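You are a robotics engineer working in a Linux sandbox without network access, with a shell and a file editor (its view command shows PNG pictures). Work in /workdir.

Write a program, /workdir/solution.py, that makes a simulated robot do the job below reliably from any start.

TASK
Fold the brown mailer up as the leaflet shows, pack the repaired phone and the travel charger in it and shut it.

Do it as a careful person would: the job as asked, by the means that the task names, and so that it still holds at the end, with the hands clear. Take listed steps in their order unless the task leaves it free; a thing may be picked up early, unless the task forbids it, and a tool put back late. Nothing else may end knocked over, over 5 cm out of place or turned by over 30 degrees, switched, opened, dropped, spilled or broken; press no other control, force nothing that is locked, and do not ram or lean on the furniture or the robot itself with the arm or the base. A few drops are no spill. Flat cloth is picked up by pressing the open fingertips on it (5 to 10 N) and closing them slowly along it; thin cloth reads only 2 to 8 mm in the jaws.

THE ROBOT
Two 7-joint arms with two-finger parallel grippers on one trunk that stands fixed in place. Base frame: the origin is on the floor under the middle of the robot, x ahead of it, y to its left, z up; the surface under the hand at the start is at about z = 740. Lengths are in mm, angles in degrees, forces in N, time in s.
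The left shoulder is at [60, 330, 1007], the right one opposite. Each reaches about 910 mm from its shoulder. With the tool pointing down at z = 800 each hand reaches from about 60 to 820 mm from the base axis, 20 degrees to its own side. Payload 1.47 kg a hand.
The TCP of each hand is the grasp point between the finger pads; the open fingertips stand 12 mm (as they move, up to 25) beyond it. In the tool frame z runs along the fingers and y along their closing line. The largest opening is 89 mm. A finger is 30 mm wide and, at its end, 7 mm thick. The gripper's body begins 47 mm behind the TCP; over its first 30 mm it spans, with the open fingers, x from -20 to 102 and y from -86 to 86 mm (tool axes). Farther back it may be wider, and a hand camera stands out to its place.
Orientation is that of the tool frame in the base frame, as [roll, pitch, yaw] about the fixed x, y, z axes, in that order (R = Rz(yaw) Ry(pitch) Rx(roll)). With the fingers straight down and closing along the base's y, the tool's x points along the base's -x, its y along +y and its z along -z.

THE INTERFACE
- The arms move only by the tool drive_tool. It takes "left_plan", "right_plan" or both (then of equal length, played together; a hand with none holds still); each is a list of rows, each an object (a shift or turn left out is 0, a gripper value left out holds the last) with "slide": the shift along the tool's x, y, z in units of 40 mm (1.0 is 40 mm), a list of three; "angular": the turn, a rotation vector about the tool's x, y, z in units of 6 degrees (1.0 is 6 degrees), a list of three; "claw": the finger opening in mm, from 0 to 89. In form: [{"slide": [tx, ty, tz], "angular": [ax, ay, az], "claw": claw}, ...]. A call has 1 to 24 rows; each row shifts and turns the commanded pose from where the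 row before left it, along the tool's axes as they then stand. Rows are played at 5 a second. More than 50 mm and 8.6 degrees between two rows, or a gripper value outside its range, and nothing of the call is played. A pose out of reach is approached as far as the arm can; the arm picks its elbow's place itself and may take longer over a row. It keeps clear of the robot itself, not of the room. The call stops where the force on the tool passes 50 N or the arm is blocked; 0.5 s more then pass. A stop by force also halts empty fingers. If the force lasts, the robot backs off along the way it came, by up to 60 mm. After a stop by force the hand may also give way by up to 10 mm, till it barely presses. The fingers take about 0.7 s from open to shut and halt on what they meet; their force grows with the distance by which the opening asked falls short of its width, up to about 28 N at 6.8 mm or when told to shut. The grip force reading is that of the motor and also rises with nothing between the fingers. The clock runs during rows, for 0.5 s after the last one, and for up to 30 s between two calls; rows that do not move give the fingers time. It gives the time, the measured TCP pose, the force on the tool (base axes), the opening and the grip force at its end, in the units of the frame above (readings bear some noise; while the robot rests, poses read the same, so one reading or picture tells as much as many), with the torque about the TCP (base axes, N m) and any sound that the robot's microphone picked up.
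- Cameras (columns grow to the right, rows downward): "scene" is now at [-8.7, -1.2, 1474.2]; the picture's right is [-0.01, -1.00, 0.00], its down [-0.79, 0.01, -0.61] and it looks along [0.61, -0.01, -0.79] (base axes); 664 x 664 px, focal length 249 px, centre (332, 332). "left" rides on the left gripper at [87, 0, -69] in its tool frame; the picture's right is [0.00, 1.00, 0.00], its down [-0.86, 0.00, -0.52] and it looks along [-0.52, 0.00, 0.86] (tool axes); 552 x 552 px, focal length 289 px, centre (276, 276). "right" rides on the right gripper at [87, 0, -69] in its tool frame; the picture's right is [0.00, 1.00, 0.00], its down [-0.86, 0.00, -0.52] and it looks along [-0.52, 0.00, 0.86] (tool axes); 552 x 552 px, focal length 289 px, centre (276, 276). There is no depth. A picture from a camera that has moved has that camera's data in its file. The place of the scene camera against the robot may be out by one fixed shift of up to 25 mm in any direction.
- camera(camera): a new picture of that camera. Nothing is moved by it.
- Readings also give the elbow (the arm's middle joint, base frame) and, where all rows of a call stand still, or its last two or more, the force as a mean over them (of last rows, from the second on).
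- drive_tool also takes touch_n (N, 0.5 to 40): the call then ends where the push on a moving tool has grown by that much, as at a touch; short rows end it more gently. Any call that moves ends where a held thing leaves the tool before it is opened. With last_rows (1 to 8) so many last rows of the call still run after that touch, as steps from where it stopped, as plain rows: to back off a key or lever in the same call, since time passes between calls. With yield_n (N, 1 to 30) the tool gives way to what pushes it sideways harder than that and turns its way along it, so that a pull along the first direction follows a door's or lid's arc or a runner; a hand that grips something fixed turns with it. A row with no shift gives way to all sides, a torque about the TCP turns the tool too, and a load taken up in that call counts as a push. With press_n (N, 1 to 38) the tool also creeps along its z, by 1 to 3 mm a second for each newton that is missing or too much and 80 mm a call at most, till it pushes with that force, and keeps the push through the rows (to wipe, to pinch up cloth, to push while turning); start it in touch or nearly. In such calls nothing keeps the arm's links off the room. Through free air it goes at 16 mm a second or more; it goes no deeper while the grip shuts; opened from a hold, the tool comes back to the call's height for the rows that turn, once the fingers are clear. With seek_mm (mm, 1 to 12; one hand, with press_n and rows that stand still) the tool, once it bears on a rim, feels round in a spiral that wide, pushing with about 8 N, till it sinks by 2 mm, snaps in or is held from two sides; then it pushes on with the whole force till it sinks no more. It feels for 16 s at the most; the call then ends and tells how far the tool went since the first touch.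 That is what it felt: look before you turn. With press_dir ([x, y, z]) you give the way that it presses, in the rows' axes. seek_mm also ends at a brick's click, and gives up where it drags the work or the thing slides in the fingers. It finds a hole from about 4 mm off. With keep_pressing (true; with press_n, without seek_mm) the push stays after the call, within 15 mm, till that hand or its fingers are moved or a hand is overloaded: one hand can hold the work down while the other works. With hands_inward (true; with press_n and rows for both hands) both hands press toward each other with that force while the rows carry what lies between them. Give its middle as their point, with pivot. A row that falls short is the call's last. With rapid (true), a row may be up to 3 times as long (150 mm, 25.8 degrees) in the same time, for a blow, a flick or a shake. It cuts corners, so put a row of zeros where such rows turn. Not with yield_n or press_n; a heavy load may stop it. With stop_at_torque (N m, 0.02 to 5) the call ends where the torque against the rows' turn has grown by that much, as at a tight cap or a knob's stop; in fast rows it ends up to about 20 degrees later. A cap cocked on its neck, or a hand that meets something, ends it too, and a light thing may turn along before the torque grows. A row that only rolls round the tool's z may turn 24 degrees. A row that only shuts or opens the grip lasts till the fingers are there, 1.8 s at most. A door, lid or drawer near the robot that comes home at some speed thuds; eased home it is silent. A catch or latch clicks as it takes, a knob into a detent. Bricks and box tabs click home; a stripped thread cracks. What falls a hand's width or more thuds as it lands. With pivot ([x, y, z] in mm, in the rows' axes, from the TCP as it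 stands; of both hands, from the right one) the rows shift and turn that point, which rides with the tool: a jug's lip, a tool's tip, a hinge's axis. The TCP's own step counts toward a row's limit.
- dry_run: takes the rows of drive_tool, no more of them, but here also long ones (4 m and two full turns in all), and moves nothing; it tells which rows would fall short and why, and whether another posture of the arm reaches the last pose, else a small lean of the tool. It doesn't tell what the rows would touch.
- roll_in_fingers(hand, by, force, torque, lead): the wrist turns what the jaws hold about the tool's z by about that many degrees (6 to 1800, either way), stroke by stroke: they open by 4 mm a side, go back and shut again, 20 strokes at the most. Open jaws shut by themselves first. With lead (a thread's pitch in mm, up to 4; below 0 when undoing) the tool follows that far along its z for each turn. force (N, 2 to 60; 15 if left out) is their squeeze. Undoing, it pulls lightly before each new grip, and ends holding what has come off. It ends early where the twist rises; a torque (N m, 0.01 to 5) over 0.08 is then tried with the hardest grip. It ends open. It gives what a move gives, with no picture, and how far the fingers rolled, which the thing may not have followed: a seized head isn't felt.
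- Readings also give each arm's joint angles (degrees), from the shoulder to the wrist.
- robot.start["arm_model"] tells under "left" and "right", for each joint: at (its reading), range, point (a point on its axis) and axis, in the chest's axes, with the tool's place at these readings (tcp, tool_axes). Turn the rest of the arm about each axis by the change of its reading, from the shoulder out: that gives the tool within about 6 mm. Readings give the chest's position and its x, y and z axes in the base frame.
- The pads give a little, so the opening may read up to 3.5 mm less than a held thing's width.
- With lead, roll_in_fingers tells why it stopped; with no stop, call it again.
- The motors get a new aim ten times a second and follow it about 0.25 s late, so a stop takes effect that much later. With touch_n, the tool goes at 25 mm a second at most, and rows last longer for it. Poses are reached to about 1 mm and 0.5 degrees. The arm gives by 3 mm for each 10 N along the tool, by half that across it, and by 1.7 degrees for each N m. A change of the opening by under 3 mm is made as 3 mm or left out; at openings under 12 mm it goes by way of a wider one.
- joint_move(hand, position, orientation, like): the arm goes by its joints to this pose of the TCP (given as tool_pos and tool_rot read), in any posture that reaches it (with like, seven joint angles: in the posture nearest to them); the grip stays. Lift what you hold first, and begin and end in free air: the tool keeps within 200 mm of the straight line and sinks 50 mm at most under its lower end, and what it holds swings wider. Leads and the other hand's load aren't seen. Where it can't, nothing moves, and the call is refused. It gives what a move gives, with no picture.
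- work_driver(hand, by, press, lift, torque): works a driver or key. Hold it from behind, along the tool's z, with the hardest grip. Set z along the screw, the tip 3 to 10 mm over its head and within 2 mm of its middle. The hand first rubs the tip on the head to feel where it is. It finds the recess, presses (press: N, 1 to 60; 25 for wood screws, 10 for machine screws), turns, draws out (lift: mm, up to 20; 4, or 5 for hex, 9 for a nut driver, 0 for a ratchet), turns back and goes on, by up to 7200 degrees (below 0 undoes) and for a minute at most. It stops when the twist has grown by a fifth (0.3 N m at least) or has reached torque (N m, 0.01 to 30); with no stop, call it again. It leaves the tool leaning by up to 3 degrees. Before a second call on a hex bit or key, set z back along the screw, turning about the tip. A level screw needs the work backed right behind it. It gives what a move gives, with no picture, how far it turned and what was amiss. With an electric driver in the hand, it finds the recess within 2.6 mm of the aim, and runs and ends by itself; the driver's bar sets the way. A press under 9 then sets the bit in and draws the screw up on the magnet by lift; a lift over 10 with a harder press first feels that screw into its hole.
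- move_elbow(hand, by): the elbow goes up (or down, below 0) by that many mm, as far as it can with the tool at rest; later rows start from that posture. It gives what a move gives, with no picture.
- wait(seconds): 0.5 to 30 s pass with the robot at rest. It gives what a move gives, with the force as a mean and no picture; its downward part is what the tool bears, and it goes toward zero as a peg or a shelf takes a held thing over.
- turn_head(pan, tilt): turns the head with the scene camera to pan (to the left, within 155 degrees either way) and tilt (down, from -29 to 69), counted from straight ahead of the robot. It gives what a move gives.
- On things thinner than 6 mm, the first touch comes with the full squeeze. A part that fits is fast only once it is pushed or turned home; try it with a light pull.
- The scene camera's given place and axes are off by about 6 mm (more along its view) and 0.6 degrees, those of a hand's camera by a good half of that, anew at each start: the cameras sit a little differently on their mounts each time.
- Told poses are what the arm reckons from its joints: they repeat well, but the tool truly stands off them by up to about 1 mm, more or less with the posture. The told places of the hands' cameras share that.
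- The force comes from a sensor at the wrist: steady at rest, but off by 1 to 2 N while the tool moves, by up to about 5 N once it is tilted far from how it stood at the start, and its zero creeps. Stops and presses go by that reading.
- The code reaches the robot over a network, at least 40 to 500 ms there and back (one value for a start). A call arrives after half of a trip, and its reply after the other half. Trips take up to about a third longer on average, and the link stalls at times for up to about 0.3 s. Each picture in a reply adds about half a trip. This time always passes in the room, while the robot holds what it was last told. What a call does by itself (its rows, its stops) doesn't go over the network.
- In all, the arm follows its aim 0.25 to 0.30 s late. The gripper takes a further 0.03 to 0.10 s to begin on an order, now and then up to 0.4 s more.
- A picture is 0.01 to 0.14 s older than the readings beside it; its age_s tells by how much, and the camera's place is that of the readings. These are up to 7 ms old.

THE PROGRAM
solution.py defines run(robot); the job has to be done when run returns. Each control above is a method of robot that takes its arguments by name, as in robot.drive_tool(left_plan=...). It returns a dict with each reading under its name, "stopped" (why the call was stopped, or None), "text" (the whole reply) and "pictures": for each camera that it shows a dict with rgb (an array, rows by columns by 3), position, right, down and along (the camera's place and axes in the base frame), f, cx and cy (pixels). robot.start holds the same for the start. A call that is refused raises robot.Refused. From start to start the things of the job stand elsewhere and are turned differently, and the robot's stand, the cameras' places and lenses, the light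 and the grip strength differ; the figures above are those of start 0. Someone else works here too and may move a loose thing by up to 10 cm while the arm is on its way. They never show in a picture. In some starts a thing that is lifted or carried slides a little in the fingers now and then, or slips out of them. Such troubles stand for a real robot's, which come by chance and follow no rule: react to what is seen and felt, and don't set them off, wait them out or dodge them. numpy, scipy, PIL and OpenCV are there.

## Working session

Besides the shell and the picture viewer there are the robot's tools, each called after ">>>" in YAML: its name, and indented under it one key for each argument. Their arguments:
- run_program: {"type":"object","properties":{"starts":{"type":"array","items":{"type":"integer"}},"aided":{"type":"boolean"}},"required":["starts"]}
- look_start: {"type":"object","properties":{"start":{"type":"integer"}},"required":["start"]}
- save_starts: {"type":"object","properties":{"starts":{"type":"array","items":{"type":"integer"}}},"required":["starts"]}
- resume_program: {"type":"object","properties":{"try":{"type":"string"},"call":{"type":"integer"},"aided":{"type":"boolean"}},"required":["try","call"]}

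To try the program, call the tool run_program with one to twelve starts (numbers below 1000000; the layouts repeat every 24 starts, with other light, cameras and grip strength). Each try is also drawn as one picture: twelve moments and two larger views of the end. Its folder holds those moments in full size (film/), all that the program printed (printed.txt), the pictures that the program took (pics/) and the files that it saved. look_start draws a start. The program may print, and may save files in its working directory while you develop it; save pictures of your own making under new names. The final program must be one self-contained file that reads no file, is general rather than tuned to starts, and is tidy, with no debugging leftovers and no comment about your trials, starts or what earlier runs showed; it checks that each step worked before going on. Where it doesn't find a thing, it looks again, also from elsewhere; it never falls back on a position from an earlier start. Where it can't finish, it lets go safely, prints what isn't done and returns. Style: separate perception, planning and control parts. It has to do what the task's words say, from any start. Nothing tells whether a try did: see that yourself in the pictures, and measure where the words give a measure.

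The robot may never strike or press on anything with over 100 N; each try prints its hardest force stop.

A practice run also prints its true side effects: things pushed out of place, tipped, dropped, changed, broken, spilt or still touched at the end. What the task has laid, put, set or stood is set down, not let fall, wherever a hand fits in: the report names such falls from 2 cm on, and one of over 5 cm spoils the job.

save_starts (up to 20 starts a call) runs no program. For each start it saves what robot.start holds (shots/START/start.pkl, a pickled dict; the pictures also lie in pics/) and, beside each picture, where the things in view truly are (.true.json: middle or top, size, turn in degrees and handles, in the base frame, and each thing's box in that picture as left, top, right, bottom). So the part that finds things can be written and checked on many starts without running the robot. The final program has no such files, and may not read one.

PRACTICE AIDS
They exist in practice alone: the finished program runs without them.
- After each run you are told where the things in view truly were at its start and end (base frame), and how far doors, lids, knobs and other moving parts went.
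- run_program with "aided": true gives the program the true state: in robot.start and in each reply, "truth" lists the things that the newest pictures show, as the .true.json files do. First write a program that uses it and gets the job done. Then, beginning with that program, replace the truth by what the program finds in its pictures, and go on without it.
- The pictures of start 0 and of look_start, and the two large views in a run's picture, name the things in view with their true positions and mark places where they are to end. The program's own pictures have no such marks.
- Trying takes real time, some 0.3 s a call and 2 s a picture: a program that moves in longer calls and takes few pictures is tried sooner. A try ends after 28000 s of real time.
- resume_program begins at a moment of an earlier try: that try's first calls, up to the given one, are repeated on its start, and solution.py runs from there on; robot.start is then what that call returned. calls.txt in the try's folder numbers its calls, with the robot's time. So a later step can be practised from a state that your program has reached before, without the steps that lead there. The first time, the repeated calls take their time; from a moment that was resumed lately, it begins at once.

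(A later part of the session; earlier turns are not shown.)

```bash
cd /workdir; cat src/p2_sight.py
```

```text
# ======================================================================== perception
# Things are found by fitting their edges to the pictures. Colours are logarithms of lightness and warmth.

LIGHTNESS, WARMTH = 0, 1
FOLDS = [name for name, panel in PANELS.items() if panel.parent]

# Sample points on edges, each with the edge's direction and the outward normals of the two faces that meet there.
Edges = namedtuple('Edges', 'points directions faces sides')

# Points on an outline with their normals, and the steps of colour between that gap inside and outside of it.
Template = namedtuple('Template', 'points normals gap steps')


def sample(image, pixels):
    flat = pixels.reshape(-1, pixels.shape[-2], 2).astype(np.float32)
    values = cv2.remap(image, flat, None, cv2.INTER_LINEAR, borderMode=cv2.BORDER_REPLICATE)
    return values.reshape(*pixels.shape[:-1], -1)


def hand_spheres(tcp, axes, width, own):
    """Middles and radii of balls that cover a hand; its own camera sees the fingers only."""
    balls = [(x, sign * (width / 2 + 6 + bulge), z, 9 + bulge) for sign in (1, -1) for x in (-8, 8)
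             for z, bulge in ((finger_reach(width) - 5, 0), (0, 0), (-12, 2), (-26, 6))]
    if not own:
        balls += [(0, sign * width / 2, -50, 30) for sign in (1, -1)] + [(87, 0, -72, 27), (60, 0, -105, 24)]
        balls += [(0, 0, z, 48) for z in span(-85, -260, 25)]
    balls = np.array(balls)
    return np.c_[tcp + balls[:, :3] @ axes.T, balls[:, 3]]


class View:
    """A picture, with the place of its camera and those of the hands at that time."""

    def __init__(self, camera, picture, hands):
        self.camera = camera
        self.eye = np.array(picture['position'], float)
        self.axes = np.array([picture[axis] for axis in ('right', 'down', 'along')], float).T
        self.focal, self.centre = picture['f'], vec(picture['cx'], picture['cy']) - 0.5
        self.balls = np.vstack([hand_spheres(*hand, own=name == camera) for name, hand in hands.items()])
        colour = np.log(np.asarray(picture['rgb'], np.float32) + 12)
        self.image = np.dstack([colour.mean(-1), colour[..., 0] - colour[..., 2]])
        smooth = cv2.GaussianBlur(self.image, (0, 0), 0.6)
        self.slopes = np.dstack([cv2.Sobel(smooth, -1, 1, 0), cv2.Sobel(smooth, -1, 0, 1)]) / 8

    def corrected(self, error):
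        """The view with its camera shifted and turned, both in its own axes."""
        view = copy(self)
        view.eye = self.eye + self.axes @ error[:3]
        view.axes = self.axes @ Rotation.from_rotvec(np.radians(error[3:])).as_matrix()
        return view

    def project(self, points):
        local = (points - self.eye) @ self.axes
        return self.centre + self.focal * local[..., :2] / np.maximum(local[..., 2:], 1)

    def colours(self, points):
        return sample(self.image, self.project(points))

    def shows(self, points):
        """Which points lie in the picture and behind no hand."""
        pixels, rays = self.project(points), points - self.eye
        inside = (np.abs(pixels - self.centre) < self.centre * (0.97, 0.9)).all(-1)
        balls, length = self.balls[:, :3] - self.eye, np.linalg.norm(rays, axis=-1, keepdims=True)
        along = np.clip(rays / length @ balls.T, 0, length)
        miss = (balls ** 2).sum(-1) - 2 * along * (rays / length @ balls.T) + along ** 2
        return inside & (miss > self.balls[:, 3] ** 2).all(-1)

    def trace(self, edges):
        """For each edge point its pixel, the normal there, and how many pixels a millimetre of the edge spans."""
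        pixels = self.project(edges.points)
        step = self.project(edges.points + edges.directions) - pixels
        length = np.linalg.norm(step, axis=-1) + 1e-9
        return pixels, step[:, ::-1] * (1, -1) / length[:, None], length

    def contrast(self, pixels, normals, offsets):
        """How steeply the picture changes across edges, at offsets along their normals."""
        slopes = sample(self.slopes, pixels[:, None] + offsets[:, None] * normals[:, None])
        return np.linalg.norm(slopes[..., :2] * normals[:, None, :1] + slopes[..., 2:] * normals[:, None, 1:], axis=-1)


def edginess(contrast):
    return contrast ** 2 / (contrast ** 2 + 0.035 ** 2)


def rim_of(outline, spacing, trim=0):
    """Points along a convex outline, with their directions and outward normals."""
    corners = np.c_[outline, np.zeros(len(outline))]
    rim = []
    for a, b in zip(corners, np.roll(corners, -1, 0)):
        direction = unit(b - a)
        normal = np.cross(direction, UP)
        stops = span(trim, np.linalg.norm(b - a) - trim, spacing)
        rim += [(a + direction * stop, direction, normal * np.sign(normal @ (a - corners.mean(0))))
                for stop in (stops[1:] + stops[:-1]) / 2]
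    return np.array(rim).transpose(1, 0, 2)


def on_blank(points, margin=0):
    return np.any([within(points, panel.outline, margin) for panel in PANELS.values()], 0)


def panel_rim(name):
    """A panel's rim and, for each point of it, the number of the fold that runs there, or -1 at a cut edge."""
    points, directions, normals = rim_of(PANELS[name].outline, 5)
    folds = np.full(len(points), -1)
    for other, panel in PANELS.items():
        if name == panel.parent or other == PANELS[name].parent:
            folds[within(points + normals, panel.outline)] = FOLDS.index(other if name == panel.parent else name)
    return points, directions, normals, folds


RIMS = {name: panel_rim(name) for name in PANELS}


def placed_panels(state):
    frame = Frame(state[:3])
    return {name: (frame.axes @ axes, frame.point_out(origin))
            for name, (axes, origin) in panel_poses(dict(zip(FOLDS, state[3:]))).items()}


def mailer_edges(state):
    """Both edges of every cut and crease, for a state: the mailer's place and then its fold angles."""
    parts = []
    for name, (axes, origin) in placed_panels(state).items():
        points, directions, normals, folds = RIMS[name]
        mitre = np.tan(np.radians(np.clip(state[3 + folds], -90, 90)) / 2) * (folds >= 0)
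        for face in (UP, -UP):
            local = points + (face - face[2] * mitre[:, None] * normals) * CARD / 2
            parts.append((origin + local @ axes.T, directions @ axes.T, np.tile(axes @ face, (len(points), 1)),
                          normals @ axes.T * (folds < 0)[:, None]))
    return Edges(*map(np.vstack, zip(*parts)))


def hidden_by_mailer(state, eye, points):
    hidden = np.zeros(len(points), bool)
    for name, (axes, origin) in placed_panels(state).items():
        local, start = (points - origin) @ axes, (eye - origin) @ axes
        behind = np.flatnonzero(local[:, 2] * np.sign(start[2]) < -0.6 * CARD)
        crossing = start + (local[behind] - start) * (start[2] / (start[2] - local[behind, 2:]))
        hidden[behind] |= within(crossing, PANELS[name].outline, 0.7)
    return hidden


class MailerShape:
    """The mailer as something to fit; a flat crease shows no edge."""
    edges = staticmethod(mailer_edges)
    folds = np.concatenate([np.tile(rim[3], 2) for rim in RIMS.values()])

    def visible(self, state, edges, eye):
        to_eye = eye - edges.points
        facing = ((edges.faces * to_eye).sum(1) > 0) | ((edges.sides * to_eye).sum(1) > 0)
        sharp = (self.folds < 0) | (np.abs(state[3 + self.folds]) > 28)
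        return facing & sharp & ~hidden_by_mailer(state, eye, edges.points)


class BlockShape:
    """A thing that lies flat; its state is its place and height. Of the dark phone only the silhouette shows."""

    def __init__(self, thing, behind=None):
        half = np.array(thing.size) / 2
        self.rim = rim_of(rectangle(-half[0], half[0], -half[1], half[1]), 2, trim=7)
        self.heights, self.behind, self.dark = (1.5, thing.size[2] - 1), behind, thing is PHONE

    def edges(self, state):
        frame, (points, directions, normals) = Frame(state), self.rim
        parts = [(frame.point_out(points + UP * (state[3] + height)), directions @ frame.axes.T,
                  np.tile(face, (len(points), 1)), normals @ frame.axes.T)
                 for height, face in zip(self.heights, (-UP, UP))]
        return Edges(*map(np.vstack, zip(*parts)))

    def visible(self, state, edges, eye):
        top, near = edges.faces[:, 2] > 0, (edges.sides * (eye - edges.points)).sum(1) > 0
        shown = top != near if self.dark else top
        return shown if self.behind is None else shown & ~hidden_by_mailer(self.behind, eye, edges.points)


def seen_edges(view, shape, state):
    edges = shape.edges(state)
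    chosen = np.flatnonzero(shape.visible(state, edges, view.eye))
    chosen = chosen[view.shows(edges.points[chosen])]
    return chosen, Edges(*(part[chosen] for part in edges))


def support(views, shape, state, slack=0.0):
    """How much edge the pictures show where the shape has its edges, and how much of these is in view."""
    found = total = 0
    for view in views:
        _, edges = seen_edges(view, shape, state)
        if len(edges.points):
            pixels, normals, length = view.trace(edges)
            found += length @ edginess(view.contrast(pixels, normals, span(-slack, slack, 1)).max(1))
            total += length.sum()
    return found, total


def merit(views, shape, state, slack=0.0):
    found, total = support(views, shape, state, slack)
    return found - 0.4 * total


def fit(views, shape, state, spread, errors=None, scales=(3, 2, 2, 1.4, 1.4, 1, 1, 1)):
    """Draws a shape's edges onto the nearest ones in the pictures, as far as the spread of its state allows.

    With errors (camera: spread), the corrections of those cameras are fitted too and follow the state.
    """
    errors, count = errors or {}, len(state)
    start = np.r_[state, np.zeros(6 * len(errors))]
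    values, spread = start.copy(), np.concatenate([spread, *errors.values()])

    def corrected(view, values):
        if view.camera not in errors:
            return view
        return view.corrected(values[count + 6 * list(errors).index(view.camera):][:6])

    for scale in scales:
        nudged = values + 0.01 * np.eye(len(values))
        points = [shape.edges(other[:count]).points for other in nudged[:count]]
        points += [shape.edges(values[:count]).points] * (len(values) - count)
        matrix, gradient = np.diag(spread ** -2.0), (start - values) / spread ** 2
        for view in views:
            chosen, edges = seen_edges(corrected(view, values), shape, values[:count])
            if not len(chosen):
                continue
            pixels, normals, length = corrected(view, values).trace(edges)
            slopes = np.array([((corrected(view, other).project(moved[chosen]) - pixels) * normals).sum(1) / 0.01
                               for other, moved in zip(nudged, points)])
            offsets = span(-3 * scale, 3 * scale, 0.34)
            contrast = view.contrast(pixels, normals, offsets)
            peak = (contrast[:, 1:-1] > contrast[:, :-2]) & (contrast[:, 1:-1] >= contrast[:, 2:])
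            pull = peak * edginess(contrast[:, 1:-1]) * np.exp(-0.5 * (offsets[1:-1] / scale) ** 2)
            weight = np.minimum(length, 1) * pull.sum(1) / (pull.sum(1) + 0.25) / (3 * scale) ** 2
            matrix += (slopes * weight) @ slopes.T
            gradient += slopes @ (weight * (pull @ offsets[1:-1]) / (pull.sum(1) + 1e-9))
        values = values + 1.3 * np.linalg.solve(matrix, gradient)
    return values


def slide(views, shape, state, reach, turn):
    """The best place for a rigid shape within a reach and a turn of its present one."""
    offsets = np.stack(np.meshgrid(*[span(-reach, reach, 2 + reach / 60)] * 2, [0]), -1).reshape(-1, 1, 3)
    origin, best = vec(*state[:2], 0), (-np.inf, state)
    seen = [seen_edges(view, shape, state)[1] for view in views]
    for yaw in span(-turn, turn, 1.5 + turn / 30):
        scores = 0
        for view, edges in zip(views, seen):
            spin = rot('z', yaw).T
            edges = edges._replace(points=origin + (edges.points - origin) @ spin, directions=edges.directions @ spin)
            _, normals, length = view.trace(edges)
            slopes = sample(view.slopes, view.project(edges.points + offsets))
            across = slopes[..., :2] * normals[:, :1] + slopes[..., 2:] * normals[:, 1:]
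            scores = scores + edginess(np.linalg.norm(across, axis=-1)) @ length
        if scores.max() > best[0]:
            best = scores.max(), np.r_[state[:3] + offsets[scores.argmax(), 0] + (0, 0, yaw), state[3:]]
    return best[1]


def swing(views, state, name):
    """The state with one fold at the angle that fits best."""
    options = np.tile(state, (90, 1))
    options[:, 3 + FOLDS.index(name)] = np.linspace(*((-65, 98) if name == 'lid' else (-4, 125)), 90)
    return max(options, key=lambda option: merit(views, MailerShape(), option, slack=1))


def bench_grid(xs, ys, height):
    return np.stack(np.broadcast_arrays(xs[:, None], ys, BENCH + height), -1)


def spot(view, template, height, region, step, yaws):
    """Where in a region an outline at that height best shows its step of colour: (score up to 1, place)."""
    pad = int(np.linalg.norm(template.points, axis=1).max() / step) + 2
    xs, ys = (np.arange(low - pad * step, high + pad * step, step) for low, high in region)
    grid = bench_grid(xs, ys, height)
    shown = view.shows(grid[::2, ::2]).repeat(2, 0).repeat(2, 1)[:len(xs), :len(ys)]
    steps = []
    for angle in np.arange(0, 360, 15):
        across = heading(angle) * template.gap
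        change = cv2.GaussianBlur(view.colours(grid - across) - view.colours(grid + across), (0, 0), 2.5 / step)
        steps.append(np.tanh(1.5 * np.min([change[..., k] / size for k, size in template.steps.items()], 0)) * shown)
    best = -1, None
    for yaw in yaws:
        points, normals = template.points @ rot('z', yaw).T, template.normals @ rot('z', yaw).T
        kinds = np.round(np.degrees(np.arctan2(normals[:, 1], normals[:, 0])) / 15).astype(int) % len(steps)
        scores = sum(steps[kind][i:i + len(xs) - 2 * pad, j:j + len(ys) - 2 * pad]
                     for kind, (i, j) in zip(kinds, pad + np.round(points[:, :2] / step).astype(int))) / len(points)
        i, j = np.unravel_index(scores.argmax(), scores.shape)
        if scores[i, j] > best[0]:
            best = scores[i, j], vec(xs[i + pad], ys[j + pad], yaw)
    return float(best[0]), best[1]


def blank_template():
    points, _, normals = np.concatenate([rim_of(panel.outline, 12) for panel in PANELS.values()], 1)
    outer = ~on_blank(points + 7 * normals)
    return Template(points[outer] - MIDDLE, normals[outer], 6, {LIGHTNESS: -0.16, WARMTH: 0.12})


def block_template(thing):
    """The charger is pale; the phone is dark, with a pale sticker on its screen."""
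    half = np.array(thing.size) / 2
    points, _, normals = rim_of(rectangle(-half[0], half[0], -half[1], half[1]), 7, trim=4)
    if thing is CHARGER:
        return Template(points, normals, 5, {LIGHTNESS: 0.12, WARMTH: -0.1})
    sticker, _, outward = rim_of(rectangle(-13, 13, 18, 35), 3, trim=2)
    return Template(np.r_[points + 4 * normals, sticker], np.r_[normals, -outward], 7, {LIGHTNESS: -0.8})


WORK_AREA = (250, 860), (-480, 520)
CAMERA_SPREAD = {'scene': vec(15, 15, 15, 0.6, 0.6, 0.6), 'left': vec(3, 3, 5, 0.4, 0.4, 0.4),
                 'right': vec(3, 3, 5, 0.4, 0.4, 0.4)}
FLAT = np.zeros(len(FOLDS))
RIGID = np.r_[10, 10, 4, FLAT + 0.01]
SAG = np.r_[10, 10, 4, [{'front': 8, 'back': 8, 'lid': 6}.get(name, 3) for name in FOLDS]]


def state_of(mailer):
    return np.r_[mailer.place, [mailer.folds.get(name, 0) for name in FOLDS]]


def clarity(views, shape, state):
    """The part of a shape's edges that the pictures bear out."""
    found, total = support(views, shape, state)
    return found / (total + 10)


class Sight:
    """Finds things in views, with what has been learnt about the errors of the cameras."""

    def __init__(self):
        self.errors = {camera: np.zeros(6) for camera in CAMERA_SPREAD}

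    def corrected(self, view):
        return view.corrected(self.errors[view.camera])

    def find_blank(self, view):
        view = self.corrected(view)
        score, place = spot(view, blank_template(), CARD, WORK_AREA, 4, np.arange(-180, 180, 2.5))
        if score < 0.25:
            raise Trouble('the flat mailer is not to be seen')
        return Mailer(fit([view], MailerShape(), np.r_[place_around(place[:2], place[2]), FLAT], RIGID)[:3], {})

    def calibrate(self, overview, close_views, blank):
        """Learns the cameras' errors from views of the flat blank, and gives the blank's true place."""
        shape = MailerShape()
        state = slide([self.corrected(view) for view in close_views], shape, state_of(blank), 45, 3)
        shift = np.r_[state[:2] - blank.place[:2], 0] @ overview.axes
        errors = {**self.errors, 'scene': self.errors['scene'] + np.r_[shift, 0, 0, 0]}
        views = [view.corrected(errors[view.camera]) for view in (overview, *close_views)]
        values = fit(views, shape, state, RIGID, CAMERA_SPREAD, (5, 4, 3, 3, 2, 2, 2, 1.4, 1.4, 1.4, 1, 1, 1, 1))
        state, changes = values[:len(state)], dict(zip(CAMERA_SPREAD, values[len(state):].reshape(-1, 6)))
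        if min(clarity([view.corrected(changes[view.camera])], shape, state) for view in views) < 0.35:
            raise Trouble('the views of the flat mailer do not agree')
        self.errors = {camera: errors[camera] + changes[camera] for camera in errors}
        return Mailer(state[:3], {})

    def follow_mailer(self, view, mailer, expected):
        """The mailer near its last state. The expected folds may lie at any angle, and likely at that one."""
        views, shape = [self.corrected(view)], MailerShape()
        guesses = [mailer._replace(folds={**mailer.folds, **expected})] + [mailer] * bool(expected)
        for reach, turn in ((16, 4), (70, 26)):
            states = []
            for guess in guesses:
                state = slide(views, shape, state_of(guess), reach, turn)
                states.append(fit(views, shape, state, SAG))
                if expected:
                    state[:3] = states[-1][:3]
                    for name in expected:
                        state = swing(views, state, name)
                    states.append(fit(views, shape, state, SAG))
            merits = [merit(views, shape, state) for state in states]
            merits[0] *= 1.05
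            state = states[np.argmax(merits)]
            if clarity(views, shape, state) > 0.55:
                return Mailer(state[:3], {**mailer.folds, **{name: state[3 + FOLDS.index(name)] for name in expected}})
        raise Trouble('the mailer is not to be seen as it was expected')

    def find_thing(self, view, thing, near=None, reach=130, mailer=None):
        """The place of a thing on the bench or in the mailer. Near a known place its edges alone will do."""
        views, shape = [self.corrected(view)], BlockShape(thing, mailer and state_of(mailer))
        region = WORK_AREA if near is None else near[:2, None] + (-reach, reach)
        floor = CARD if mailer else 0
        height = floor + thing.size[2] * (0.5 if shape.dark else 1)
        score, place = spot(views[0], block_template(thing), height, region, 3, np.arange(0, 360, 7.5))
        guesses = [(place, 0.45)] * (score > (0.7 if shape.dark else 0.82)) + [(near, 0.66)] * (near is not None)
        for guess, needed in guesses:
            state = fit(views, shape, slide(views, shape, np.r_[guess, floor], 6, 9), vec(5, 5, 5, 0.01))
            if clarity(views, shape, state) > needed:
                return state[:3] if near is None else vec(*state[:2], near[2] + wrap(state[2] - near[2], 180))
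        raise Trouble(f'the {thing.name} is not to be seen')

    def held_thing(self, view, thing, place, height):
        """Where a thing that should hang at a place and height really is; that place if the view does not tell."""
        views, shape = [self.corrected(view)], BlockShape(thing)
        along = heading(place[2] + 90 - 90 * thing.held_across)
        guesses = [np.r_[place + along * shift, height - sag] for shift in span(-30, 30, 2) for sag in (0, 3, 6)]
        state = max(guesses, key=lambda guess: merit(views, shape, guess, slack=4))
        state = fit(views, shape, state, vec(4, 4, 2, 3), scales=(6, 4, 3, 2, 2, 1.4))
        return state[:3] if clarity(views, shape, state) > 0.45 else place

    def bench_edge(self, view):
        """How far ahead the bench begins: its top is bright against the dark below it."""
        xs, ys = np.arange(190, 420, 2.0), np.arange(-400, 450, 5.0)
        lightness = self.corrected(view).colours(bench_grid(xs, ys, 0))[..., LIGHTNESS]
        return xs[2 + np.clip(lightness[4:] - lightness[:-4], -0.8, 0.8).mean(1).argmax()]

    def clutter(self, view):
        """Points of the bench's plane at which something shows a sharp edge, as shadows do not."""
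        view, grid = self.corrected(view), bench_grid(np.arange(200, 860, 3.0), np.arange(-540, 540, 3.0), 0)
        slopes = sample(view.slopes, view.project(grid))[..., LIGHTNESS::2]
        sharp = cv2.blur((np.linalg.norm(slopes, axis=-1) > 0.1).astype(np.float32), (3, 3)) > 0.3
        return grid[::2, ::2][sharp[::2, ::2], :2]
```

```bash
cd /workdir; cat src/p3_plan.py
```

```text
# ======================================================================== planning
# Plans for the mailer are for the right hand, in the mailer's frame; the left hand takes them mirrored.

class Aim(namedtuple('Aim', 'point axes width pad', defaults=(0, 0))):
    """A pose of the hand, given by its fingertips: their middle (pad 0) or the edge of one pad (1 or -1)."""

    def moved(self, x=0, y=0, z=0):
        return self._replace(point=self.point + vec(x, y, z))

    def drawn_back(self, distance):
        return self._replace(point=self.point - self.axes[:, 2] * distance)

    def opened(self, width):
        """The same pose of the TCP with another opening."""
        shift = fingertip(width, self.pad) - fingertip(self.width, self.pad)
        return self._replace(point=self.point + self.axes @ shift, width=width)

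    def turned(self, turn, pivot):
        return self._replace(point=pivot + turn @ (self.point - pivot), axes=turn @ self.axes)

    def aside(self, y=-10, z=160):
        """The same attitude at the place beside the mailer where the arm is free to change its posture."""
        return self._replace(point=vec(260, y, z))


def fingertip(width, pad):
    return vec(0, pad * width / 2, finger_reach(width))


def tool(toward, lean, camera):
    """Axes of a hand that leans from upright toward an azimuth, with its camera on the given side."""
    z = -rot(heading(toward + 90), lean) @ UP
    camera = vec(*camera)
    x = unit(camera - z * (camera @ z))
    return np.stack([x, np.cross(z, x), z], 1)


OUTWARD, INWARD, FORWARD, REARWARD = (1, 0, 0), (-1, 0, 0), (0, -1, 0), (0, 1, 0)


def arc(hinge, radius, angle, outward):
    return vec(*hinge) + radius * (np.cos(np.radians(angle)) * vec(*outward) + np.sin(np.radians(angle)) * UP)


def against(folds, name, spot, axes, gap=0):
    """The aim at which the shut fingers just touch a panel's outer face, near a spot of the flat blank."""
    panel_axes, origin = panel_poses(folds)[name]
    point = origin + panel_axes @ vec(*spot, 0)
    fingers = (point + SHUT_FINGERS @ axes.T - origin) @ panel_axes
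    depth = fingers[within(fingers, PANELS[name].outline), 2].max()
    return Aim(point - panel_axes[:, 2] * (depth + CARD / 2 + gap), axes)


WALLS_UP = {'front': 84, 'back': 84}
TRAY = {'front': 89, 'back': 89}
REST = Aim(vec(390, -90, 220), tool(0, 0, REARWARD), WIDE)
LOOK_LOW = Aim(vec(120, -40, 190), tool(0, 15, FORWARD), WIDE)
LOOK_HIGH = Aim(vec(130, -10, 270), tool(0, 15, FORWARD), WIDE)
LOOK_WIDE = Aim(vec(200, -60, 300), tool(0, 25, FORWARD), WIDE)
CALIBRATION = [Aim(vec(110, -50, 210), tool(0, 15, FORWARD), WIDE),
               Aim(vec(40, 20, 200), tool(0, 0, OUTWARD), WIDE),
               Aim(vec(60, 110, 200), tool(0, 10, heading(60)), WIDE)]
HOLD_BACK = Aim(vec(20, 90, CARD), tool(90, 24, REARWARD), WIDE)
HOLD_FRONT_OF_BASE = Aim(vec(20, -22, CARD), tool(-90, 15, FORWARD), WIDE)
HOLD_BACK_OF_BASE = Aim(vec(50, 12, CARD), tool(0, 0, FORWARD), WIDE)
HOLD_FLAP = Aim(vec(195, 0, CARD), tool(0, 20, OUTWARD), WIDE)
HOLD_BASE = Aim(vec(40, -3, CARD), tool(0, 20, OUTWARD))
HOLD_RIM = Aim(vec(94.5, -5, 70), tool(0, 85, FORWARD))
PINCH_FRONT = Aim(vec(40, -56.5, 28), tool(0, 15, OUTWARD))
PINCH_SIDE = Aim(vec(95, -10, 25), tool(0, 0, FORWARD))


def front_edge(x):
    """One open finger just outside the flat front wall's edge."""
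    return Aim(vec(x, -117, 0), tool(-90, 6, OUTWARD), 50, 1)


def under_lid(angle):
    """Raising the back wall from under the far end of the lid."""
    return Aim(arc((63, 56.5, CARD / 2), 188, angle, REARWARD),
               tool(4, ramp(angle, (5, 140), (60, 45)), (0, ramp(angle, (5, 50), (-0.3, 0)), 1)))


def on_front(angle):
    axes = rot('x', ramp(angle, (35, 70, 110), (12, 10, 0))) @ tool(0, 5, heading(8))
    return against({'front': angle}, 'front', (66, -105), axes)


def on_ear(wall, angle, gap=0):
    if wall == 'back':
        axes = tool(ramp(angle, (30, 130), (0, -20)), ramp(angle, (60, 140), (48, 35)),
                    (ramp(angle, (30, 130), (0.15, -0.15)), -1, 0))
    else:
        axes = tool(0, 30, (0.15, -1, 0))
    name = f'right {wall} ear'
    return against({**WALLS_UP, name: angle}, name, (133, 82 if wall == 'back' else -82), axes, gap)


def on_lid_corner(back, lid, x=70):
    """Holding the lid's lower corner from the side, for these angles of the back wall and the lid."""
    return Aim(arc((x, 56.5, CARD / 2), 82, back, REARWARD), rot('x', back + lid - 90) @ tool(0, 86, UP))


def under_flap(angle):
    axes = tool(0, ramp(angle, (20, 90), (48, 28)), FORWARD) @ rot('z', ramp(angle, (30, 80), (25, 0)))
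    spot = ramp(angle, (25, 90), (208, 202)), ramp(angle, (15, 80), (-30, -10))
    return against({'right outer': angle, 'right top': ramp(angle, (20, 90), (4, 10))}, 'right inner', spot, axes)


def rolling():
    """The inner finger takes the flap over and down into the tray, while the outer one backs the wall."""
    return [Aim(vec(x, -10, z), tool(0, lean, FORWARD), width, 1) for x, z, lean, width in (
        (88, 98, 26, 0), (76, 91, 24, 20), (66, 80, 22, 42), (62, 71, 20, 48), (61, 63, 18, 48), (60, 52, 10, 47),
        (60, 40, 3, 46), (61, 30, 0, 44))]


def squeezing():
    """The fingers close on the rolled wall, down by its tabs."""
    return [Aim(vec(x, -10, z), tool(0, 0, FORWARD), width, 1) for x, z, width in (
        (66, 20, 36), (72, 12, 29), (77, 10, 24), (81, 10, 20), (85, 11, 16), (89, 12, 12), (91.5, 13, 8))]


def rolled(side):
    """The folds of a side once its tabs have clicked home."""
    return {f'{side} {name}': angle
            for name, angle in (('front ear', 90), ('back ear', 90), ('outer', 90), ('top', 80), ('inner', 99))}


def on_wing(angle, gap=0):
    lid = ramp(angle, (0, 15, 70, 110, 150), (3, 9, 5, 1, -3))
    axes = tool(ramp(angle, (0, 150), (10, -10)), 70, FORWARD)
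    return against({**TRAY, 'lid': lid, 'right wing': angle}, 'right wing', (128, 178), axes, gap)


LID_CREASE = vec(0, 57, 62.2)
LID_LENGTH = 109.8


def on_tuck(lid, tuck):
    """Holding the tuck flap by its faces; both angles are from upright, toward the front."""
    crease = LID_CREASE + rot('x', lid) @ UP * LID_LENGTH
    return Aim(crease + rot('x', tuck) @ vec(10, 0, 24), rot('x', tuck) @ tool(0, 12, INWARD))


def shutting(lid):
    """The rear finger brings the lid down, while the front one bends the tuck flap in behind the front wall."""
    along = ramp(lid, (-45, 0, 32, 42, 54), (92, 88, 95, 95, 74))
    lean = ramp(lid, (-45, 0, 32, 42, 54, 70, 90), (-15, -8, -4, 0, 12, 24, 20))
    axes = rot('x', lean) @ tool(0, 0, INWARD)
    end = LID_CREASE + rot('x', lid) @ vec(10, CARD / 2, LID_LENGTH)
    down = axes[:, 2] if lid < lean else -rot('x', lid) @ UP
    return Aim(end + down * (LID_LENGTH - along), axes, ramp(lid, (33, 42, 71, 77), (WIDE, 38, 38, 66)), 1)


# Plans for moving things about are in the base frame, with heights counted from the bench.

STATION = vec(450, 0, -90)
TURNING_SPOT = vec(25, 110)
MIDDLE = vec(0, 45, 0)
DRAG_SPOTS = (((190, 0), (-190, 0)), ((0, 205), (0, -88)), ((135, 0), (-190, 0)), ((190, 0), (-135, 0)))


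def station_behind(edge):
    """Where the mailer is folded: between the arms, with room for a finger between it and the bench's edge."""
    return vec(np.clip(edge + 155, STATION[0], STATION[0] + 24), *STATION[1:])


def calibration_place(place):
    """A place near the blank, as near as both hands reach, for the views that calibrate the cameras."""
    return place_around(np.clip(middle_of(place), (440, -200), (530, 200)), STATION[2])


def middle_of(place):
    return Frame(place).point_out(MIDDLE)[:2]


def place_around(middle, yaw):
    return vec(*(middle - (rot('z', yaw) @ MIDDLE)[:2]), yaw)


def between(place, goal, part):
    return place_around(middle_of(place) + (middle_of(goal) - middle_of(place)) * part,
                        place[2] + (goal[2] - place[2]) * part)


def next_place(place, station):
    """Where the blank goes next on its way to the station; a large turn is made where there is room for it."""
    turn = wrap(station[2] - place[2])
    spot, near = (station[:2] + TURNING_SPOT, 60) if abs(turn) > 30 else (middle_of(station), 150)
    return place_around(spot, place[2] + turn * (np.linalg.norm(middle_of(place) - spot) < near))


def dragging(place, goal, spot):
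    """A fingertip presses on a spot of the blank and goes further than it, since the card lags behind."""
    return [Aim(Frame(between(place, goal, part)).point_out(vec(*spot, CARD - BENCH)), tool(0, 0, (1, 0, 0)))
            for part in np.linspace(-0.14, 1.14, 17)]


def drag_ways(place, station):
    """The aims of each hand for the next stroke: one hand slides the blank, and it takes both to turn it."""
    goal = next_place(place, station)
    if goal[2] == place[2]:
        return {'left' if place[1] > 0 else 'right': dragging(place, goal, (0, 0))}
    for turn in range(66, 0, -6):
        end = place_around(middle_of(goal), place[2] + np.clip(goal[2] - place[2], -turn, turn))
        for pair in DRAG_SPOTS:
            for right, left in permutations([dragging(place, end, spot) for spot in pair]):
                if all(b.point[1] - a.point[1] > 160 and min(a.point[0], b.point[0]) > station[0] - 135
                       for a, b in zip(right, left)):
                    return {'right': right, 'left': left}
    return {'right': dragging(place, place + vec(60, 0, 0), (0, 0))}


def route_cover(place, station):
    """Points that the blank passes over on its way to the station."""
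    rim = np.vstack([np.linspace(a, b, 4) for panel in PANELS.values()
                     for a, b in zip(panel.outline, np.roll(panel.outline, -1, 0))])
    rim, places = np.c_[rim, np.zeros(len(rim))], [place]
    for _ in range(3):
        places += [between(places[-1], next_place(places[-1], station), part) for part in np.linspace(0, 1, 16)]
    return np.vstack([Frame(place).point_out(rim)[:, :2] for place in places])


def distances_to(thing, place, points):
    """How far points lie outside a thing's outline."""
    offsets = np.abs((points - place[:2]) @ rot('z', place[2])[:2, :2]) - np.array(thing.size[:2]) / 2
    return np.linalg.norm(np.maximum(offsets, 0), axis=-1)


def outline_of(thing, place):
    half = np.array(thing.size[:2]) / 2
    grid = np.stack(np.meshgrid(span(-half[0], half[0], 8), span(-half[1], half[1], 8)), -1).reshape(-1, 2)
    return place[:2] + grid @ rot('z', place[2])[:2, :2].T


def parking_spots(thing, place, taken, arm):
    """Places for a thing that lie clear of the taken points and in easy reach, the nearest first."""
    spots = [vec(x, arm.outward * y, yaw)
             for x in span(340, 700, 15) for y in span(0, 390, 15) for yaw in (place[2], 90)]
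    spots = [spot for spot in spots if 330 < np.linalg.norm(spot[:2] - arm.shoulder[:2]) < 620]
    spots.sort(key=lambda spot: np.linalg.norm(spot[:2] - place[:2]) + abs(spot[1])
               + 0.5 * abs(wrap(spot[2] - place[2], 180)))
    return (spot for spot in spots if distances_to(thing, spot, taken).min() > 38)


def seat_in(mailer, thing, side):
    """Where a thing belongs in the mailer, with the charger toward that side."""
    x, y, yaw = thing.seat
    return vec(*Frame(mailer.place).point_out(vec(x * side, y, 0))[:2], mailer.place[2] + yaw)


def grasps(thing, place, lean, packing):
    """Ways to take a thing from above; for packing it is held high, and across the mailer."""
    for across in (thing.held_across,) if packing or thing.size[1] > WIDE - 20 else (0, 1):
        for camera in place[2] + 90 * across + vec(90, 270):
            height = (8 if packing else 4) + 15 * abs(np.sin(np.radians(lean)))
            yield Aim(vec(*place[:2], height), tool(camera, lean, heading(camera)), thing.size[across])


def carried(aim, place, goal):
    """The aim that goes with a held thing from one place to another."""
    return aim.turned(rot('z', goal[2] - place[2]), vec(*place[:2], 0)).moved(*(goal[:2] - place[:2]))


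LOW, OVER_THE_RIM = 30, 80


def carry_way(place, goal, mailer=None):
    """Places and heights that end above the goal. Into the mailer they lead over a side wall, clear of the lid."""
    height, over = LOW, []
    if mailer:
        frame = Frame(mailer.place)
        start = frame.point_in(vec(*place[:2], BENCH))
        if within(start, PANELS['base'].outline):
            height = OVER_THE_RIM
        else:
            beside = vec(*frame.point_out(vec(215 * np.sign(start[0]), -5, 0))[:2], goal[2])
            goal, over = beside, [(beside, OVER_THE_RIM), (goal, OVER_THE_RIM)]
    return [(place + (goal - place) * part, height) for part in (0, 0.33, 0.67, 1)] + over


def room_for(aim, obstacles):
    """How far the hand at an aim stays from the nearest of the points, and how far ahead it reaches."""
    tcp = WORLD.point_out(aim.point - aim.axes @ fingertip(aim.width, aim.pad))
    balls = hand_spheres(tcp, aim.axes, aim.width, own=False)
    gaps = np.linalg.norm(obstacles[:, None] - balls[:, :3], axis=-1) - balls[:, 3]
    return gaps.min(initial=100), (balls[:, 0] + balls[:, 3]).max()
```

```bash
cd /workdir; cat src/p4_control.py
```

```text
# ======================================================================== control

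GIVE = 0.55  # mm that the arm gives for each newton
SWINGS, CARRY_SWINGS = (0, 20, 40, 55, 70), (0, 30, 55)  # how far the elbow may swing outward


class Slipped(Trouble):
    """What the hand carried has left it."""


class Link:
    """The line to the robot, with its latest readings."""

    def __init__(self, robot):
        self.robot, self.readings, self.clicks = robot, robot.start, 0

    def call(self, name, **arguments):
        try:
            reply = getattr(self.robot, name)(**arguments)
        except self.robot.Refused as refusal:
            raise Trouble(f'{name} was refused: {refusal}') from None
        if 'left_tool_pos' in reply:
            self.readings = reply
        self.clicks += sum(line.count('click') for line in reply['text'].splitlines() if 'heard' in line)
        return reply

    def wait(self, seconds):
        self.call('wait', seconds=seconds)

    def picture(self, camera):
        return self.call('camera', camera=camera)['pictures'][camera]


class Hand:
    """One hand. Aims, shifts and forces are in its present frame."""

    def __init__(self, link, name):
        self.link, self.name = link, name
        self.frame = self.home = Frame(STATION, flipped=name == 'left')
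        self.arm = Arm(link.robot.start, name)
        self.width, self.zero, self.command = self.opening(), np.zeros(3), self.pose()
        self.hold, self.pinching = None, False

    @contextmanager
    def working_in(self, frame):
        before, self.frame = self.frame, frame
        try:
            yield
        finally:
            self.frame = before

    def reading(self, name):
        return np.array(self.link.readings[f'{self.name}_{name}'])

    def pose(self):
        return self.reading('tool_pos'), Rotation.from_euler('xyz', self.reading('tool_rot'), degrees=True).as_matrix()

    def opening(self):
        return float(self.reading('grip_width'))

    def force(self):
        """The force that the work puts on the tool."""
        return (self.reading('contact_force') - self.zero) @ self.frame.axes

    def place(self, pad=0, commanded=False):
        """Where the hand is, or is told to be, as an aim."""
        tcp, axes = self.frame.pose_in(*(self.command if commanded else self.pose()))
        width = self.width if commanded else self.opening()
        return Aim(tcp + axes @ fingertip(width, pad), axes, width, pad)

    def settle(self):
        """In free air: takes the present pose as the commanded one and the present force as none."""
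        self.command, self.zero = self.pose(), self.reading('contact_force')

    def resync(self, loaded=True):
        """Works out the commanded pose after a call that ended by itself."""
        (tcp, axes), load = self.pose(), self.reading('contact_force') - self.zero
        self.command = tcp - (GIVE * load if loaded and np.linalg.norm(load) > 2.5 else 0), axes

    def target(self, aim):
        return self.frame.pose_out(aim.point - aim.axes @ fingertip(aim.width, aim.pad), aim.axes)

    def row(self, tcp, axes, width):
        """The row that leads toward a pose; the commanded pose follows it."""
        here, now = self.command
        slide, turn = (tcp - here) @ now, turn_between(now, axes)
        slide *= min(1, 49 / (np.linalg.norm(slide) + 1e-9))
        turn *= min(1, (23 if np.abs(turn[:2]).max() < 1e-3 else 8.5) / (np.linalg.norm(turn) + 1e-9))
        row = {'slide': (slide / 40).tolist(), 'angular': (turn / 6).tolist()}
        if width != self.width:
            row['claw'] = self.width = float(width)
        self.command = here + now @ slide, now @ Rotation.from_rotvec(np.radians(turn)).as_matrix()
        return row

    def go(self, aims, step=40, turn=8, touch=None, carrying=False):
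        """Moves through the aims, in rows of at most step and turn. True if a touch ended the move."""
        stops, (here, now) = [], self.command
        for aim in aims:
            tcp, axes = self.target(aim)
            spin = turn_between(now, axes)
            count = int(np.ceil(max(np.linalg.norm(tcp - here) / step, np.linalg.norm(spin) / turn, 1)))
            stops += [(here + (tcp - here) * part, now @ Rotation.from_rotvec(np.radians(spin * part)).as_matrix(),
                       aim.width) for part in np.arange(1, count + 1) / count]
            here, now = tcp, axes
        for _ in range(40):
            if not stops:
                return False
            plan = {f'{self.name}_plan': [self.row(*stop) for stop in stops[:24]]}
            reply = self.link.call('drive_tool', **plan, **({'touch_n': touch} if touch else {}))
            stopped = reply['stopped']
            if stopped and 'left the tool' in stopped:
                self.resync(loaded=False)
                if carrying:
                    raise Slipped('the load slipped from the fingers')
                stops = stops[max(0, int(re.search(r'row (\d+)|$', stopped).group(1) or 1) - 1):]
            elif stopped or 'out of reach' in reply['text']:
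                self.resync(loaded='now the measured' not in (stopped or ''))
                if touch and stopped and 'as was asked' in stopped:
                    return True
                short = re.search(r'.*out of reach.*|$', reply['text']).group()
                raise Trouble(f'the {self.name} hand was stopped: {stopped or short}')
            else:
                stops = stops[24:]
        raise Trouble(f'the {self.name} hand does not get on')

    def shift(self, offset, **how):
        aim = self.place(commanded=True)
        return self.go([aim.moved(*offset)], **how)

    def grip(self, width):
        """Sets the opening with the TCP at rest, and gives the opening reached."""
        self.link.call('drive_tool', **{f'{self.name}_plan': [{'claw': float(width)}]})
        self.width = width
        return self.opening()

    def push(self, force, rounds=3, tolerance=2):
        """Shifts the hand till it pushes with this force."""
        for _ in range(rounds):
            missing = vec(*force) + self.force()
            if np.abs(missing).max() < tolerance:
                break
            self.shift(missing * 0.5, step=6)

    def ease(self):
        self.push((0, 0, 0))
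        self.resync()

    def keep_pressing(self, force):
        down = -self.command[1][2]
        self.link.call('drive_tool', **{f'{self.name}_plan': [{}] * 2}, press_n=force, keep_pressing=True,
                       press_dir=down.tolist())
        self.resync()

    def swing_to(self, pose, joints):
        """One move by the joints. True if it got there."""
        try:
            reply = self.link.call('joint_move', hand=self.name, position=pose[0].tolist(), like=joints.tolist(),
                                   orientation=Rotation.from_matrix(pose[1]).as_euler('xyz', degrees=True).tolist())
        except Trouble:
            return False
        self.settle()
        return not reply['stopped']

    def enter(self, aims, swings=SWINGS):
        """Goes by the joints to the first aim, in a posture that suits all of them."""
        poses = [self.target(aim) for aim in aims]
        if aims[0].width != self.width:
            self.grip(aims[0].width)
        for _, joints in self.arm.postures(poses, swings):
            for stop in self.arm.passage(self.reading('joint angles'), joints):
                self.swing_to(self.arm.forward(stop), stop)
            if self.swing_to(poses[0], joints):
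                return
        raise Trouble(f'the {self.name} arm does not get into a posture for its next move')

    def touch_down(self, aim, by=(), above=10, below=9):
        """Comes down on an aim, by way of others, till it touches, and gives the height at which it did."""
        self.go([*by, aim.moved(z=above)])
        self.settle()
        if not self.go([aim.moved(z=-below)], step=4, touch=2):
            raise Trouble(f'the {self.name} hand felt nothing where it came down')
        return self.place(aim.pad).point[2]

    def press(self, aim, force):
        """Holds the work down at an aim, and keeps doing so while the other hand works."""
        above = aim._replace(point=vec(*aim.point[:2], 110))
        self.enter([aim.aside(), above, aim])
        self.touch_down(aim, by=[above])
        self.push(force, rounds=4)
        self.keep_pressing(-force[2])
        self.hold = aim

    def pinch(self, aim, width, later=(), swings=SWINGS, aside=(-10, 160)):
        """Takes card by its faces, coming along the fingers with that opening."""
        around = aim.opened(width)
        self.enter([around.aside(*aside), around.drawn_back(100), around, *later], swings)
        self.go([around.drawn_back(100), around.drawn_back(45)])
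        self.settle()
        self.hold, self.pinching = aim, True
        if self.go([around], touch=6):
            raise Trouble(f'the {self.name} fingers met the edge of the card')
        self.grip(15)
        if self.grip(0) < 0.6:
            raise Trouble(f'the {self.name} fingers found no card')

    def withdraw(self):
        """Eases off, lets go, and leaves for the place beside the mailer: along the fingers, or up from a press."""
        pressing = self.hold and not self.pinching
        if self.hold:
            self.ease()
        if self.pinching:
            self.grip(min(WIDE, round(self.opening()) + 26))
        self.hold, self.pinching = None, False
        with self.working_in(self.home):
            aim = self.place(commanded=True)
            if aim.point[0] < 235 or aim.point[2] < 140:
                back = aim.drawn_back(80) if aim.point[2] < 140 and not pressing else aim
                x, y, z = back.point
                self.go([back._replace(point=vec(*point)) for point in (
                    (x, y, z), (x, y, max(z, 115)), (max(x, 260), y, max(z, 150)),
                    (max(x, 260), np.clip(y, -50, 20), max(z, 150)))])

    def rest(self):
        """Goes out of the head camera's view of the bench."""
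        with self.working_in(self.home):
            if np.linalg.norm(self.place().point - REST.point) > 25:
                self.enter([REST.opened(self.width)], swings=(30, 55))


def drag_along(link, ways, force):
    """The hands press down at the first of their aims, in the base frame, and go through the others in step."""
    plans = {}
    for hand, aims in ways.items():
        with hand.working_in(WORLD):
            hand.enter([aims[0].moved(z=100)] + aims[::4], CARRY_SWINGS)
            hand.touch_down(aims[0])
            hand.command = hand.target(aims[0])
            plans[f'{hand.name}_plan'] = [hand.row(*hand.target(aim), aim.width) for aim in aims[:1] * 5 + aims]
    link.call('drive_tool', **plans, press_n=force, touch_n=force + 18)
    for hand in ways:
        hand.resync()
        hand.shift((0, 0, 160))
```

```bash
cd /workdir; sed -n 1,290p src/p5_job.py
```

```text
# ======================================================================== the job

def search(find, views):
    """Looks for something in one view after another."""
    for view in views:
        try:
            return find(view)
        except Trouble as trouble:
            reason = trouble
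    raise reason


class Workplace:
    """The hands and the eyes, and what is known of the things on the bench."""

    def __init__(self, robot):
        self.link, self.sight = Link(robot), Sight()
        self.hands = {name: Hand(self.link, name) for name in SIDES}
        self.mailer = self.station = self.overview = self.close_view = None
        self.things, self.boxed, self.latched, self.charger_side = {}, set(), set(), 1

    def know(self, mailer):
        self.mailer = mailer
        for hand in self.hands.values():
            hand.frame = Frame(mailer.place, flipped=hand.name == 'left')

    def fold(self, name):
        return self.mailer.folds.get(name, 0)

    def pair(self, side):
        """The hand that works on this side, and the one that holds the mailer meanwhile."""
        return self.hands[side], self.hands['left' if side == 'right' else 'right']

    def view(self, camera):
        picture = self.link.picture(camera)
        return View(camera, picture, {name: (*hand.pose(), hand.opening()) for name, hand in self.hands.items()})

    def view_from(self, hand, aim):
        hand.enter([aim.aside(), aim])
        hand.go([aim])
        self.close_view = self.view(hand.name)
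        hand.go([aim.aside(z=aim.point[2])])
        return self.close_view

    def take_overview(self):
        for hand in self.hands.values():
            hand.rest()
        self.overview = self.view('scene')

    def look(self, hand, expected=(), aim=LOOK_LOW):
        """Finds the mailer anew from above, and the angles of the folds that are expected to have changed."""
        hand.withdraw()
        views = (self.view_from(hand, vantage) for vantage in (aim, LOOK_WIDE))
        self.know(search(lambda view: self.sight.follow_mailer(view, self.mailer, dict(expected)), views))

    def hold_down(self, hand, aim, force):
        if hand.hold is not aim:
            hand.withdraw()
            hand.press(aim, force)

    def hold_wall(self, hand, aim):
        if hand.hold is not aim:
            hand.withdraw()
            hand.pinch(aim, 44)
            hand.push((0, 0, -12))

    def free_hands(self):
        for hand in sorted(self.hands.values(), key=lambda hand: hand.hold is not None):
            hand.withdraw()


# ------------------------------------------------------------------------ finding things

def find_blank(work, pans):
    work.link.call('turn_head', pan=next(pans), tilt=55)
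    work.take_overview()
    work.know(work.sight.find_blank(work.overview))


def calibrate(work):
    """Views of the flat blank from several sides tell how the cameras really sit."""
    views = []
    for hand in work.hands.values():
        with hand.working_in(Frame(calibration_place(work.mailer.place), flipped=hand.name == 'left')):
            for aim in CALIBRATION:
                hand.enter([aim])
                views.append(work.view(hand.name))
        hand.rest()
    work.know(work.sight.calibrate(work.overview, views, work.mailer))
    work.station = station_behind(work.sight.bench_edge(work.overview))
    for hand in work.hands.values():
        hand.home = Frame(work.station, flipped=hand.name == 'left')


def bench_views(work):
    """The overview, and then a view from each hand over its half of the bench."""
    yield work.overview
    for hand in work.hands.values():
        with hand.working_in(hand.home):
            view = work.view_from(hand, LOOK_WIDE)
        yield view


def find_things(work):
    """Finds the things that are not in the mailer."""
    work.take_overview()
    for thing in (PHONE, CHARGER):
        if thing not in work.boxed:
            work.things[thing] = search(lambda view: work.sight.find_thing(view, thing), bench_views(work))


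def survey(work):
    find_things(work)
    work.know(search(work.sight.find_blank, bench_views(work)))


# ------------------------------------------------------------------------ carrying

Carry = namedtuple('Carry', 'cost hand grasp goal aims')


def carries(work, thing, goals, lean, mailer):
    """The ways to take a thing with that lean of the hand and to bring it to a goal, with their costs."""
    place, edges = work.things[thing], mailer_edges(state_of(work.mailer)).points
    obstacles = np.vstack([edges[edges[:, 2] > BENCH + 10]] + [
        np.insert(outline_of(other, at), 2, BENCH + 12, 1) for other, at in work.things.items() if other != thing])
    for grasp in grasps(thing, place, lean, mailer):
        room, ahead = room_for(grasp.opened(grasp.width + 16), obstacles)
        risk = 8 * max(0, 6 - room) + max(0, ahead - max(740, place[0] + 50))
        for (hand, goal), turn in product(goals, (0, 180, -180)):
            goal = vec(*goal[:2], place[2] + wrap(goal[2] - place[2], 180) + turn)
            way = [carried(grasp, place, stop).moved(z=height) for stop, height in carry_way(place, goal, mailer)]
            if mailer and way[-1].axes[1, 0] * (goal[1] - mailer.place[1]) > 0:
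                continue
            aims = [grasp.drawn_back(130), grasp, *way, carried(grasp, place, goal)]
            with hand.working_in(WORLD):
                postures = hand.arm.postures([hand.target(aim) for aim in aims], CARRY_SWINGS)
            if postures:
                yield Carry(postures[0][0] + risk + 0.1 * np.linalg.norm(goal - place), hand, grasp, goal, aims)


def plan_carry(work, thing, goals, mailer):
    """The best way to carry a thing to one of the goals (hand, place); the hand leans only if it has to."""
    for leans in ((0,),) if mailer else ((0,), (18, -18), (32, -32)):
        options = [option for lean in leans for option in carries(work, thing, goals, lean, mailer)]
        if options:
            return min(options, key=lambda option: option.cost)
    raise Trouble(f'no hand gets the {thing.name} to its place')


def close_in(work, thing, hand, grasp):
    """Brings the fingers down around a thing, aiming anew on the way. Gives the aim, or None if it lies elsewhere."""
    boxed = work.mailer if thing in work.boxed else None
    for distance in (70 if boxed else 45, 0):
        believed = work.things[thing]
        place = work.things[thing] = work.sight.find_thing(work.view(hand.name), thing, believed, mailer=boxed)
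        if np.linalg.norm(place - believed) > 25:
            return None
        grasp = carried(grasp, believed, place)
        hand.settle()
        around = grasp.opened(grasp.width + (8 if boxed else 20))
        if hand.go([around.drawn_back(distance)], touch=not distance and 4):
            raise Trouble(f'the fingers came down on the {thing.name}')
    return grasp


def take(work, thing, goals, mailer):
    """Grips a thing, and gives the plan for carrying it."""
    for _ in range(3):
        plan = plan_carry(work, thing, goals, mailer)
        hand = plan.hand
        with hand.working_in(WORLD):
            hand.enter([aim.opened(WIDE) for aim in plan.aims], CARRY_SWINGS)
            grasp = close_in(work, thing, hand, plan.grasp)
            if grasp:
                hand.hold, hand.pinching = grasp, True
                if abs(hand.grip(0) - grasp.width + 1) > 4:
                    raise Trouble(f'the fingers missed the {thing.name}')
                return plan._replace(grasp=grasp.opened(0))
            hand.go([plan.aims[0].opened(WIDE)])
        hand.rest()
    raise Trouble(f'the {thing.name} does not stay in its place')


def lower_into_mailer(work, thing, hand, aim, goal):
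    """Lowers a thing between the walls, allowing for how it has slid in the fingers."""
    for _ in range(3):
        hand.go([aim.moved(z=OVER_THE_RIM)], step=25, carrying=True)
        seen = work.sight.held_thing(work.view(hand.name), thing, goal, OVER_THE_RIM)
        aim = aim.moved(*(goal[:2] - seen[:2]))
        if hand.touch_down(aim.moved(z=CARD), above=OVER_THE_RIM - CARD) < aim.point[2] + 30:
            return


def carry(work, thing, goals, mailer=None):
    """Takes a thing from where it lies and sets it down at one of the goals, on the bench or in the mailer."""
    _, hand, grasp, goal, _ = take(work, thing, goals, mailer)
    place, width = work.things[thing], round(hand.opening())
    way = [carried(grasp, place, stop).moved(z=height) for stop, height in carry_way(place, goal, mailer)]
    with hand.working_in(WORLD):
        try:
            hand.go(way, step=25, carrying=True)
            if mailer:
                lower_into_mailer(work, thing, hand, carried(grasp, place, goal), goal)
            else:
                hand.touch_down(carried(grasp, place, goal), above=18, below=8)
        finally:
            hand.grip(width + (7 if mailer else 16))
            hand.hold, hand.pinching = None, False
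            hand.go([hand.place(commanded=True).drawn_back(150)])


# ------------------------------------------------------------------------ getting ready

def in_the_way(work):
    """The things that lie on the blank's route or too far off to be taken upright."""
    cover = route_cover(work.mailer.place, work.station)
    return [thing for thing, place in work.things.items() if distances_to(thing, place, cover).min() < 22
            or min(np.linalg.norm(place[:2] - hand.arm.shoulder[:2]) for hand in work.hands.values()) > 640]


def park(work, thing):
    """Lays a thing aside, in easy reach, where the bench is bare."""
    place, clutter = work.things[thing], work.sight.clutter(work.overview)
    taken = np.vstack([route_cover(work.mailer.place, work.station), clutter[distances_to(thing, place, clutter) > 28]]
                      + [outline_of(other, at) for other, at in work.things.items() if other != thing])
    carry(work, thing, [(hand, spot) for hand in work.hands.values()
                        for spot in islice(parking_spots(thing, place, taken, hand.arm), 2)])


def at_station(work):
    offset = work.mailer.place - work.station
    return abs(offset[0]) < 7 and abs(offset[1]) < 12 and abs(wrap(offset[2])) < 3.5 and not in_the_way(work)


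def bring_to_station(work):
    """Clears the blank's route, or else slides it a stretch of its way."""
    for thing in in_the_way(work):
        return park(work, thing)
    ways = drag_ways(work.mailer.place, work.station)
    drag_along(work.link, {work.hands[name]: aims for name, aims in ways.items()}, 14)


# ------------------------------------------------------------------------ folding

def lift_front_edge(hand, x, radius, angle, preload):
    """A finger pad presses on the cut edge and lifts it by friction, about a crease at that radius."""
    edge = front_edge(x)
    hand.enter([edge.aside(), edge, edge.moved(y=radius / 2, z=radius)])
    hand.touch_down(edge.moved(y=-7), by=[edge.moved(y=-8, z=110)], below=6)
    hand.shift((0, 9, -0.5), step=3)
    hand.push((0, preload, -3), rounds=5, tolerance=1.5)
    if abs(hand.place(edge.pad).point[1] - edge.point[1]) > 5:
        raise Trouble('the finger did not find the edge of the card')
    start = hand.place(edge.pad, commanded=True)
    radius -= GIVE * preload
    crease = start.point + vec(0, radius, 0)
    hand.go([start._replace(point=arc(crease, radius, a, FORWARD)) for a in span(0, angle, np.degrees(7 / radius))])
    hand.link.wait(1)
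    off = start._replace(point=arc(crease, radius + 22, angle, FORWARD))
    hand.go([off, off.moved(y=-40), off.moved(y=-40, z=max(0, 130 - off.point[2]))])


def loosen_back(work):
    """Raises the base against the held back wall, which leaves their crease a little bent."""
    worker, holder = work.pair('right')
    work.hold_down(holder, HOLD_BACK, (0, -7, -34))
    work.look(worker)
    lift_front_edge(worker, 30, 173.5, 56, 10)


def level_base(work):
    """Presses the base flat, so that the loosened back wall shows how far it stands off the bench."""
    worker, holder = work.pair('right')
    worker.withdraw()
    work.hold_down(holder, HOLD_FRONT_OF_BASE, (0, 0, -20))
    work.look(worker, {'back': 18})


def raise_back(work):
    worker, holder = work.pair('right')
    if work.fold('back') < 45:
        if holder.hold is not HOLD_FRONT_OF_BASE:
            level_base(work)
        aims = [under_lid(angle) for angle in span(max(5, work.fold('back') - 11), 105, 5)]
        worker.enter([aims[0].aside()] + aims[::5])
        worker.go([aims[0].moved(190, -100, 110), aims[0].moved(60, 5, 60), aims[0].moved(45, 5, 15), aims[0]])
        worker.go(aims, step=18)
```

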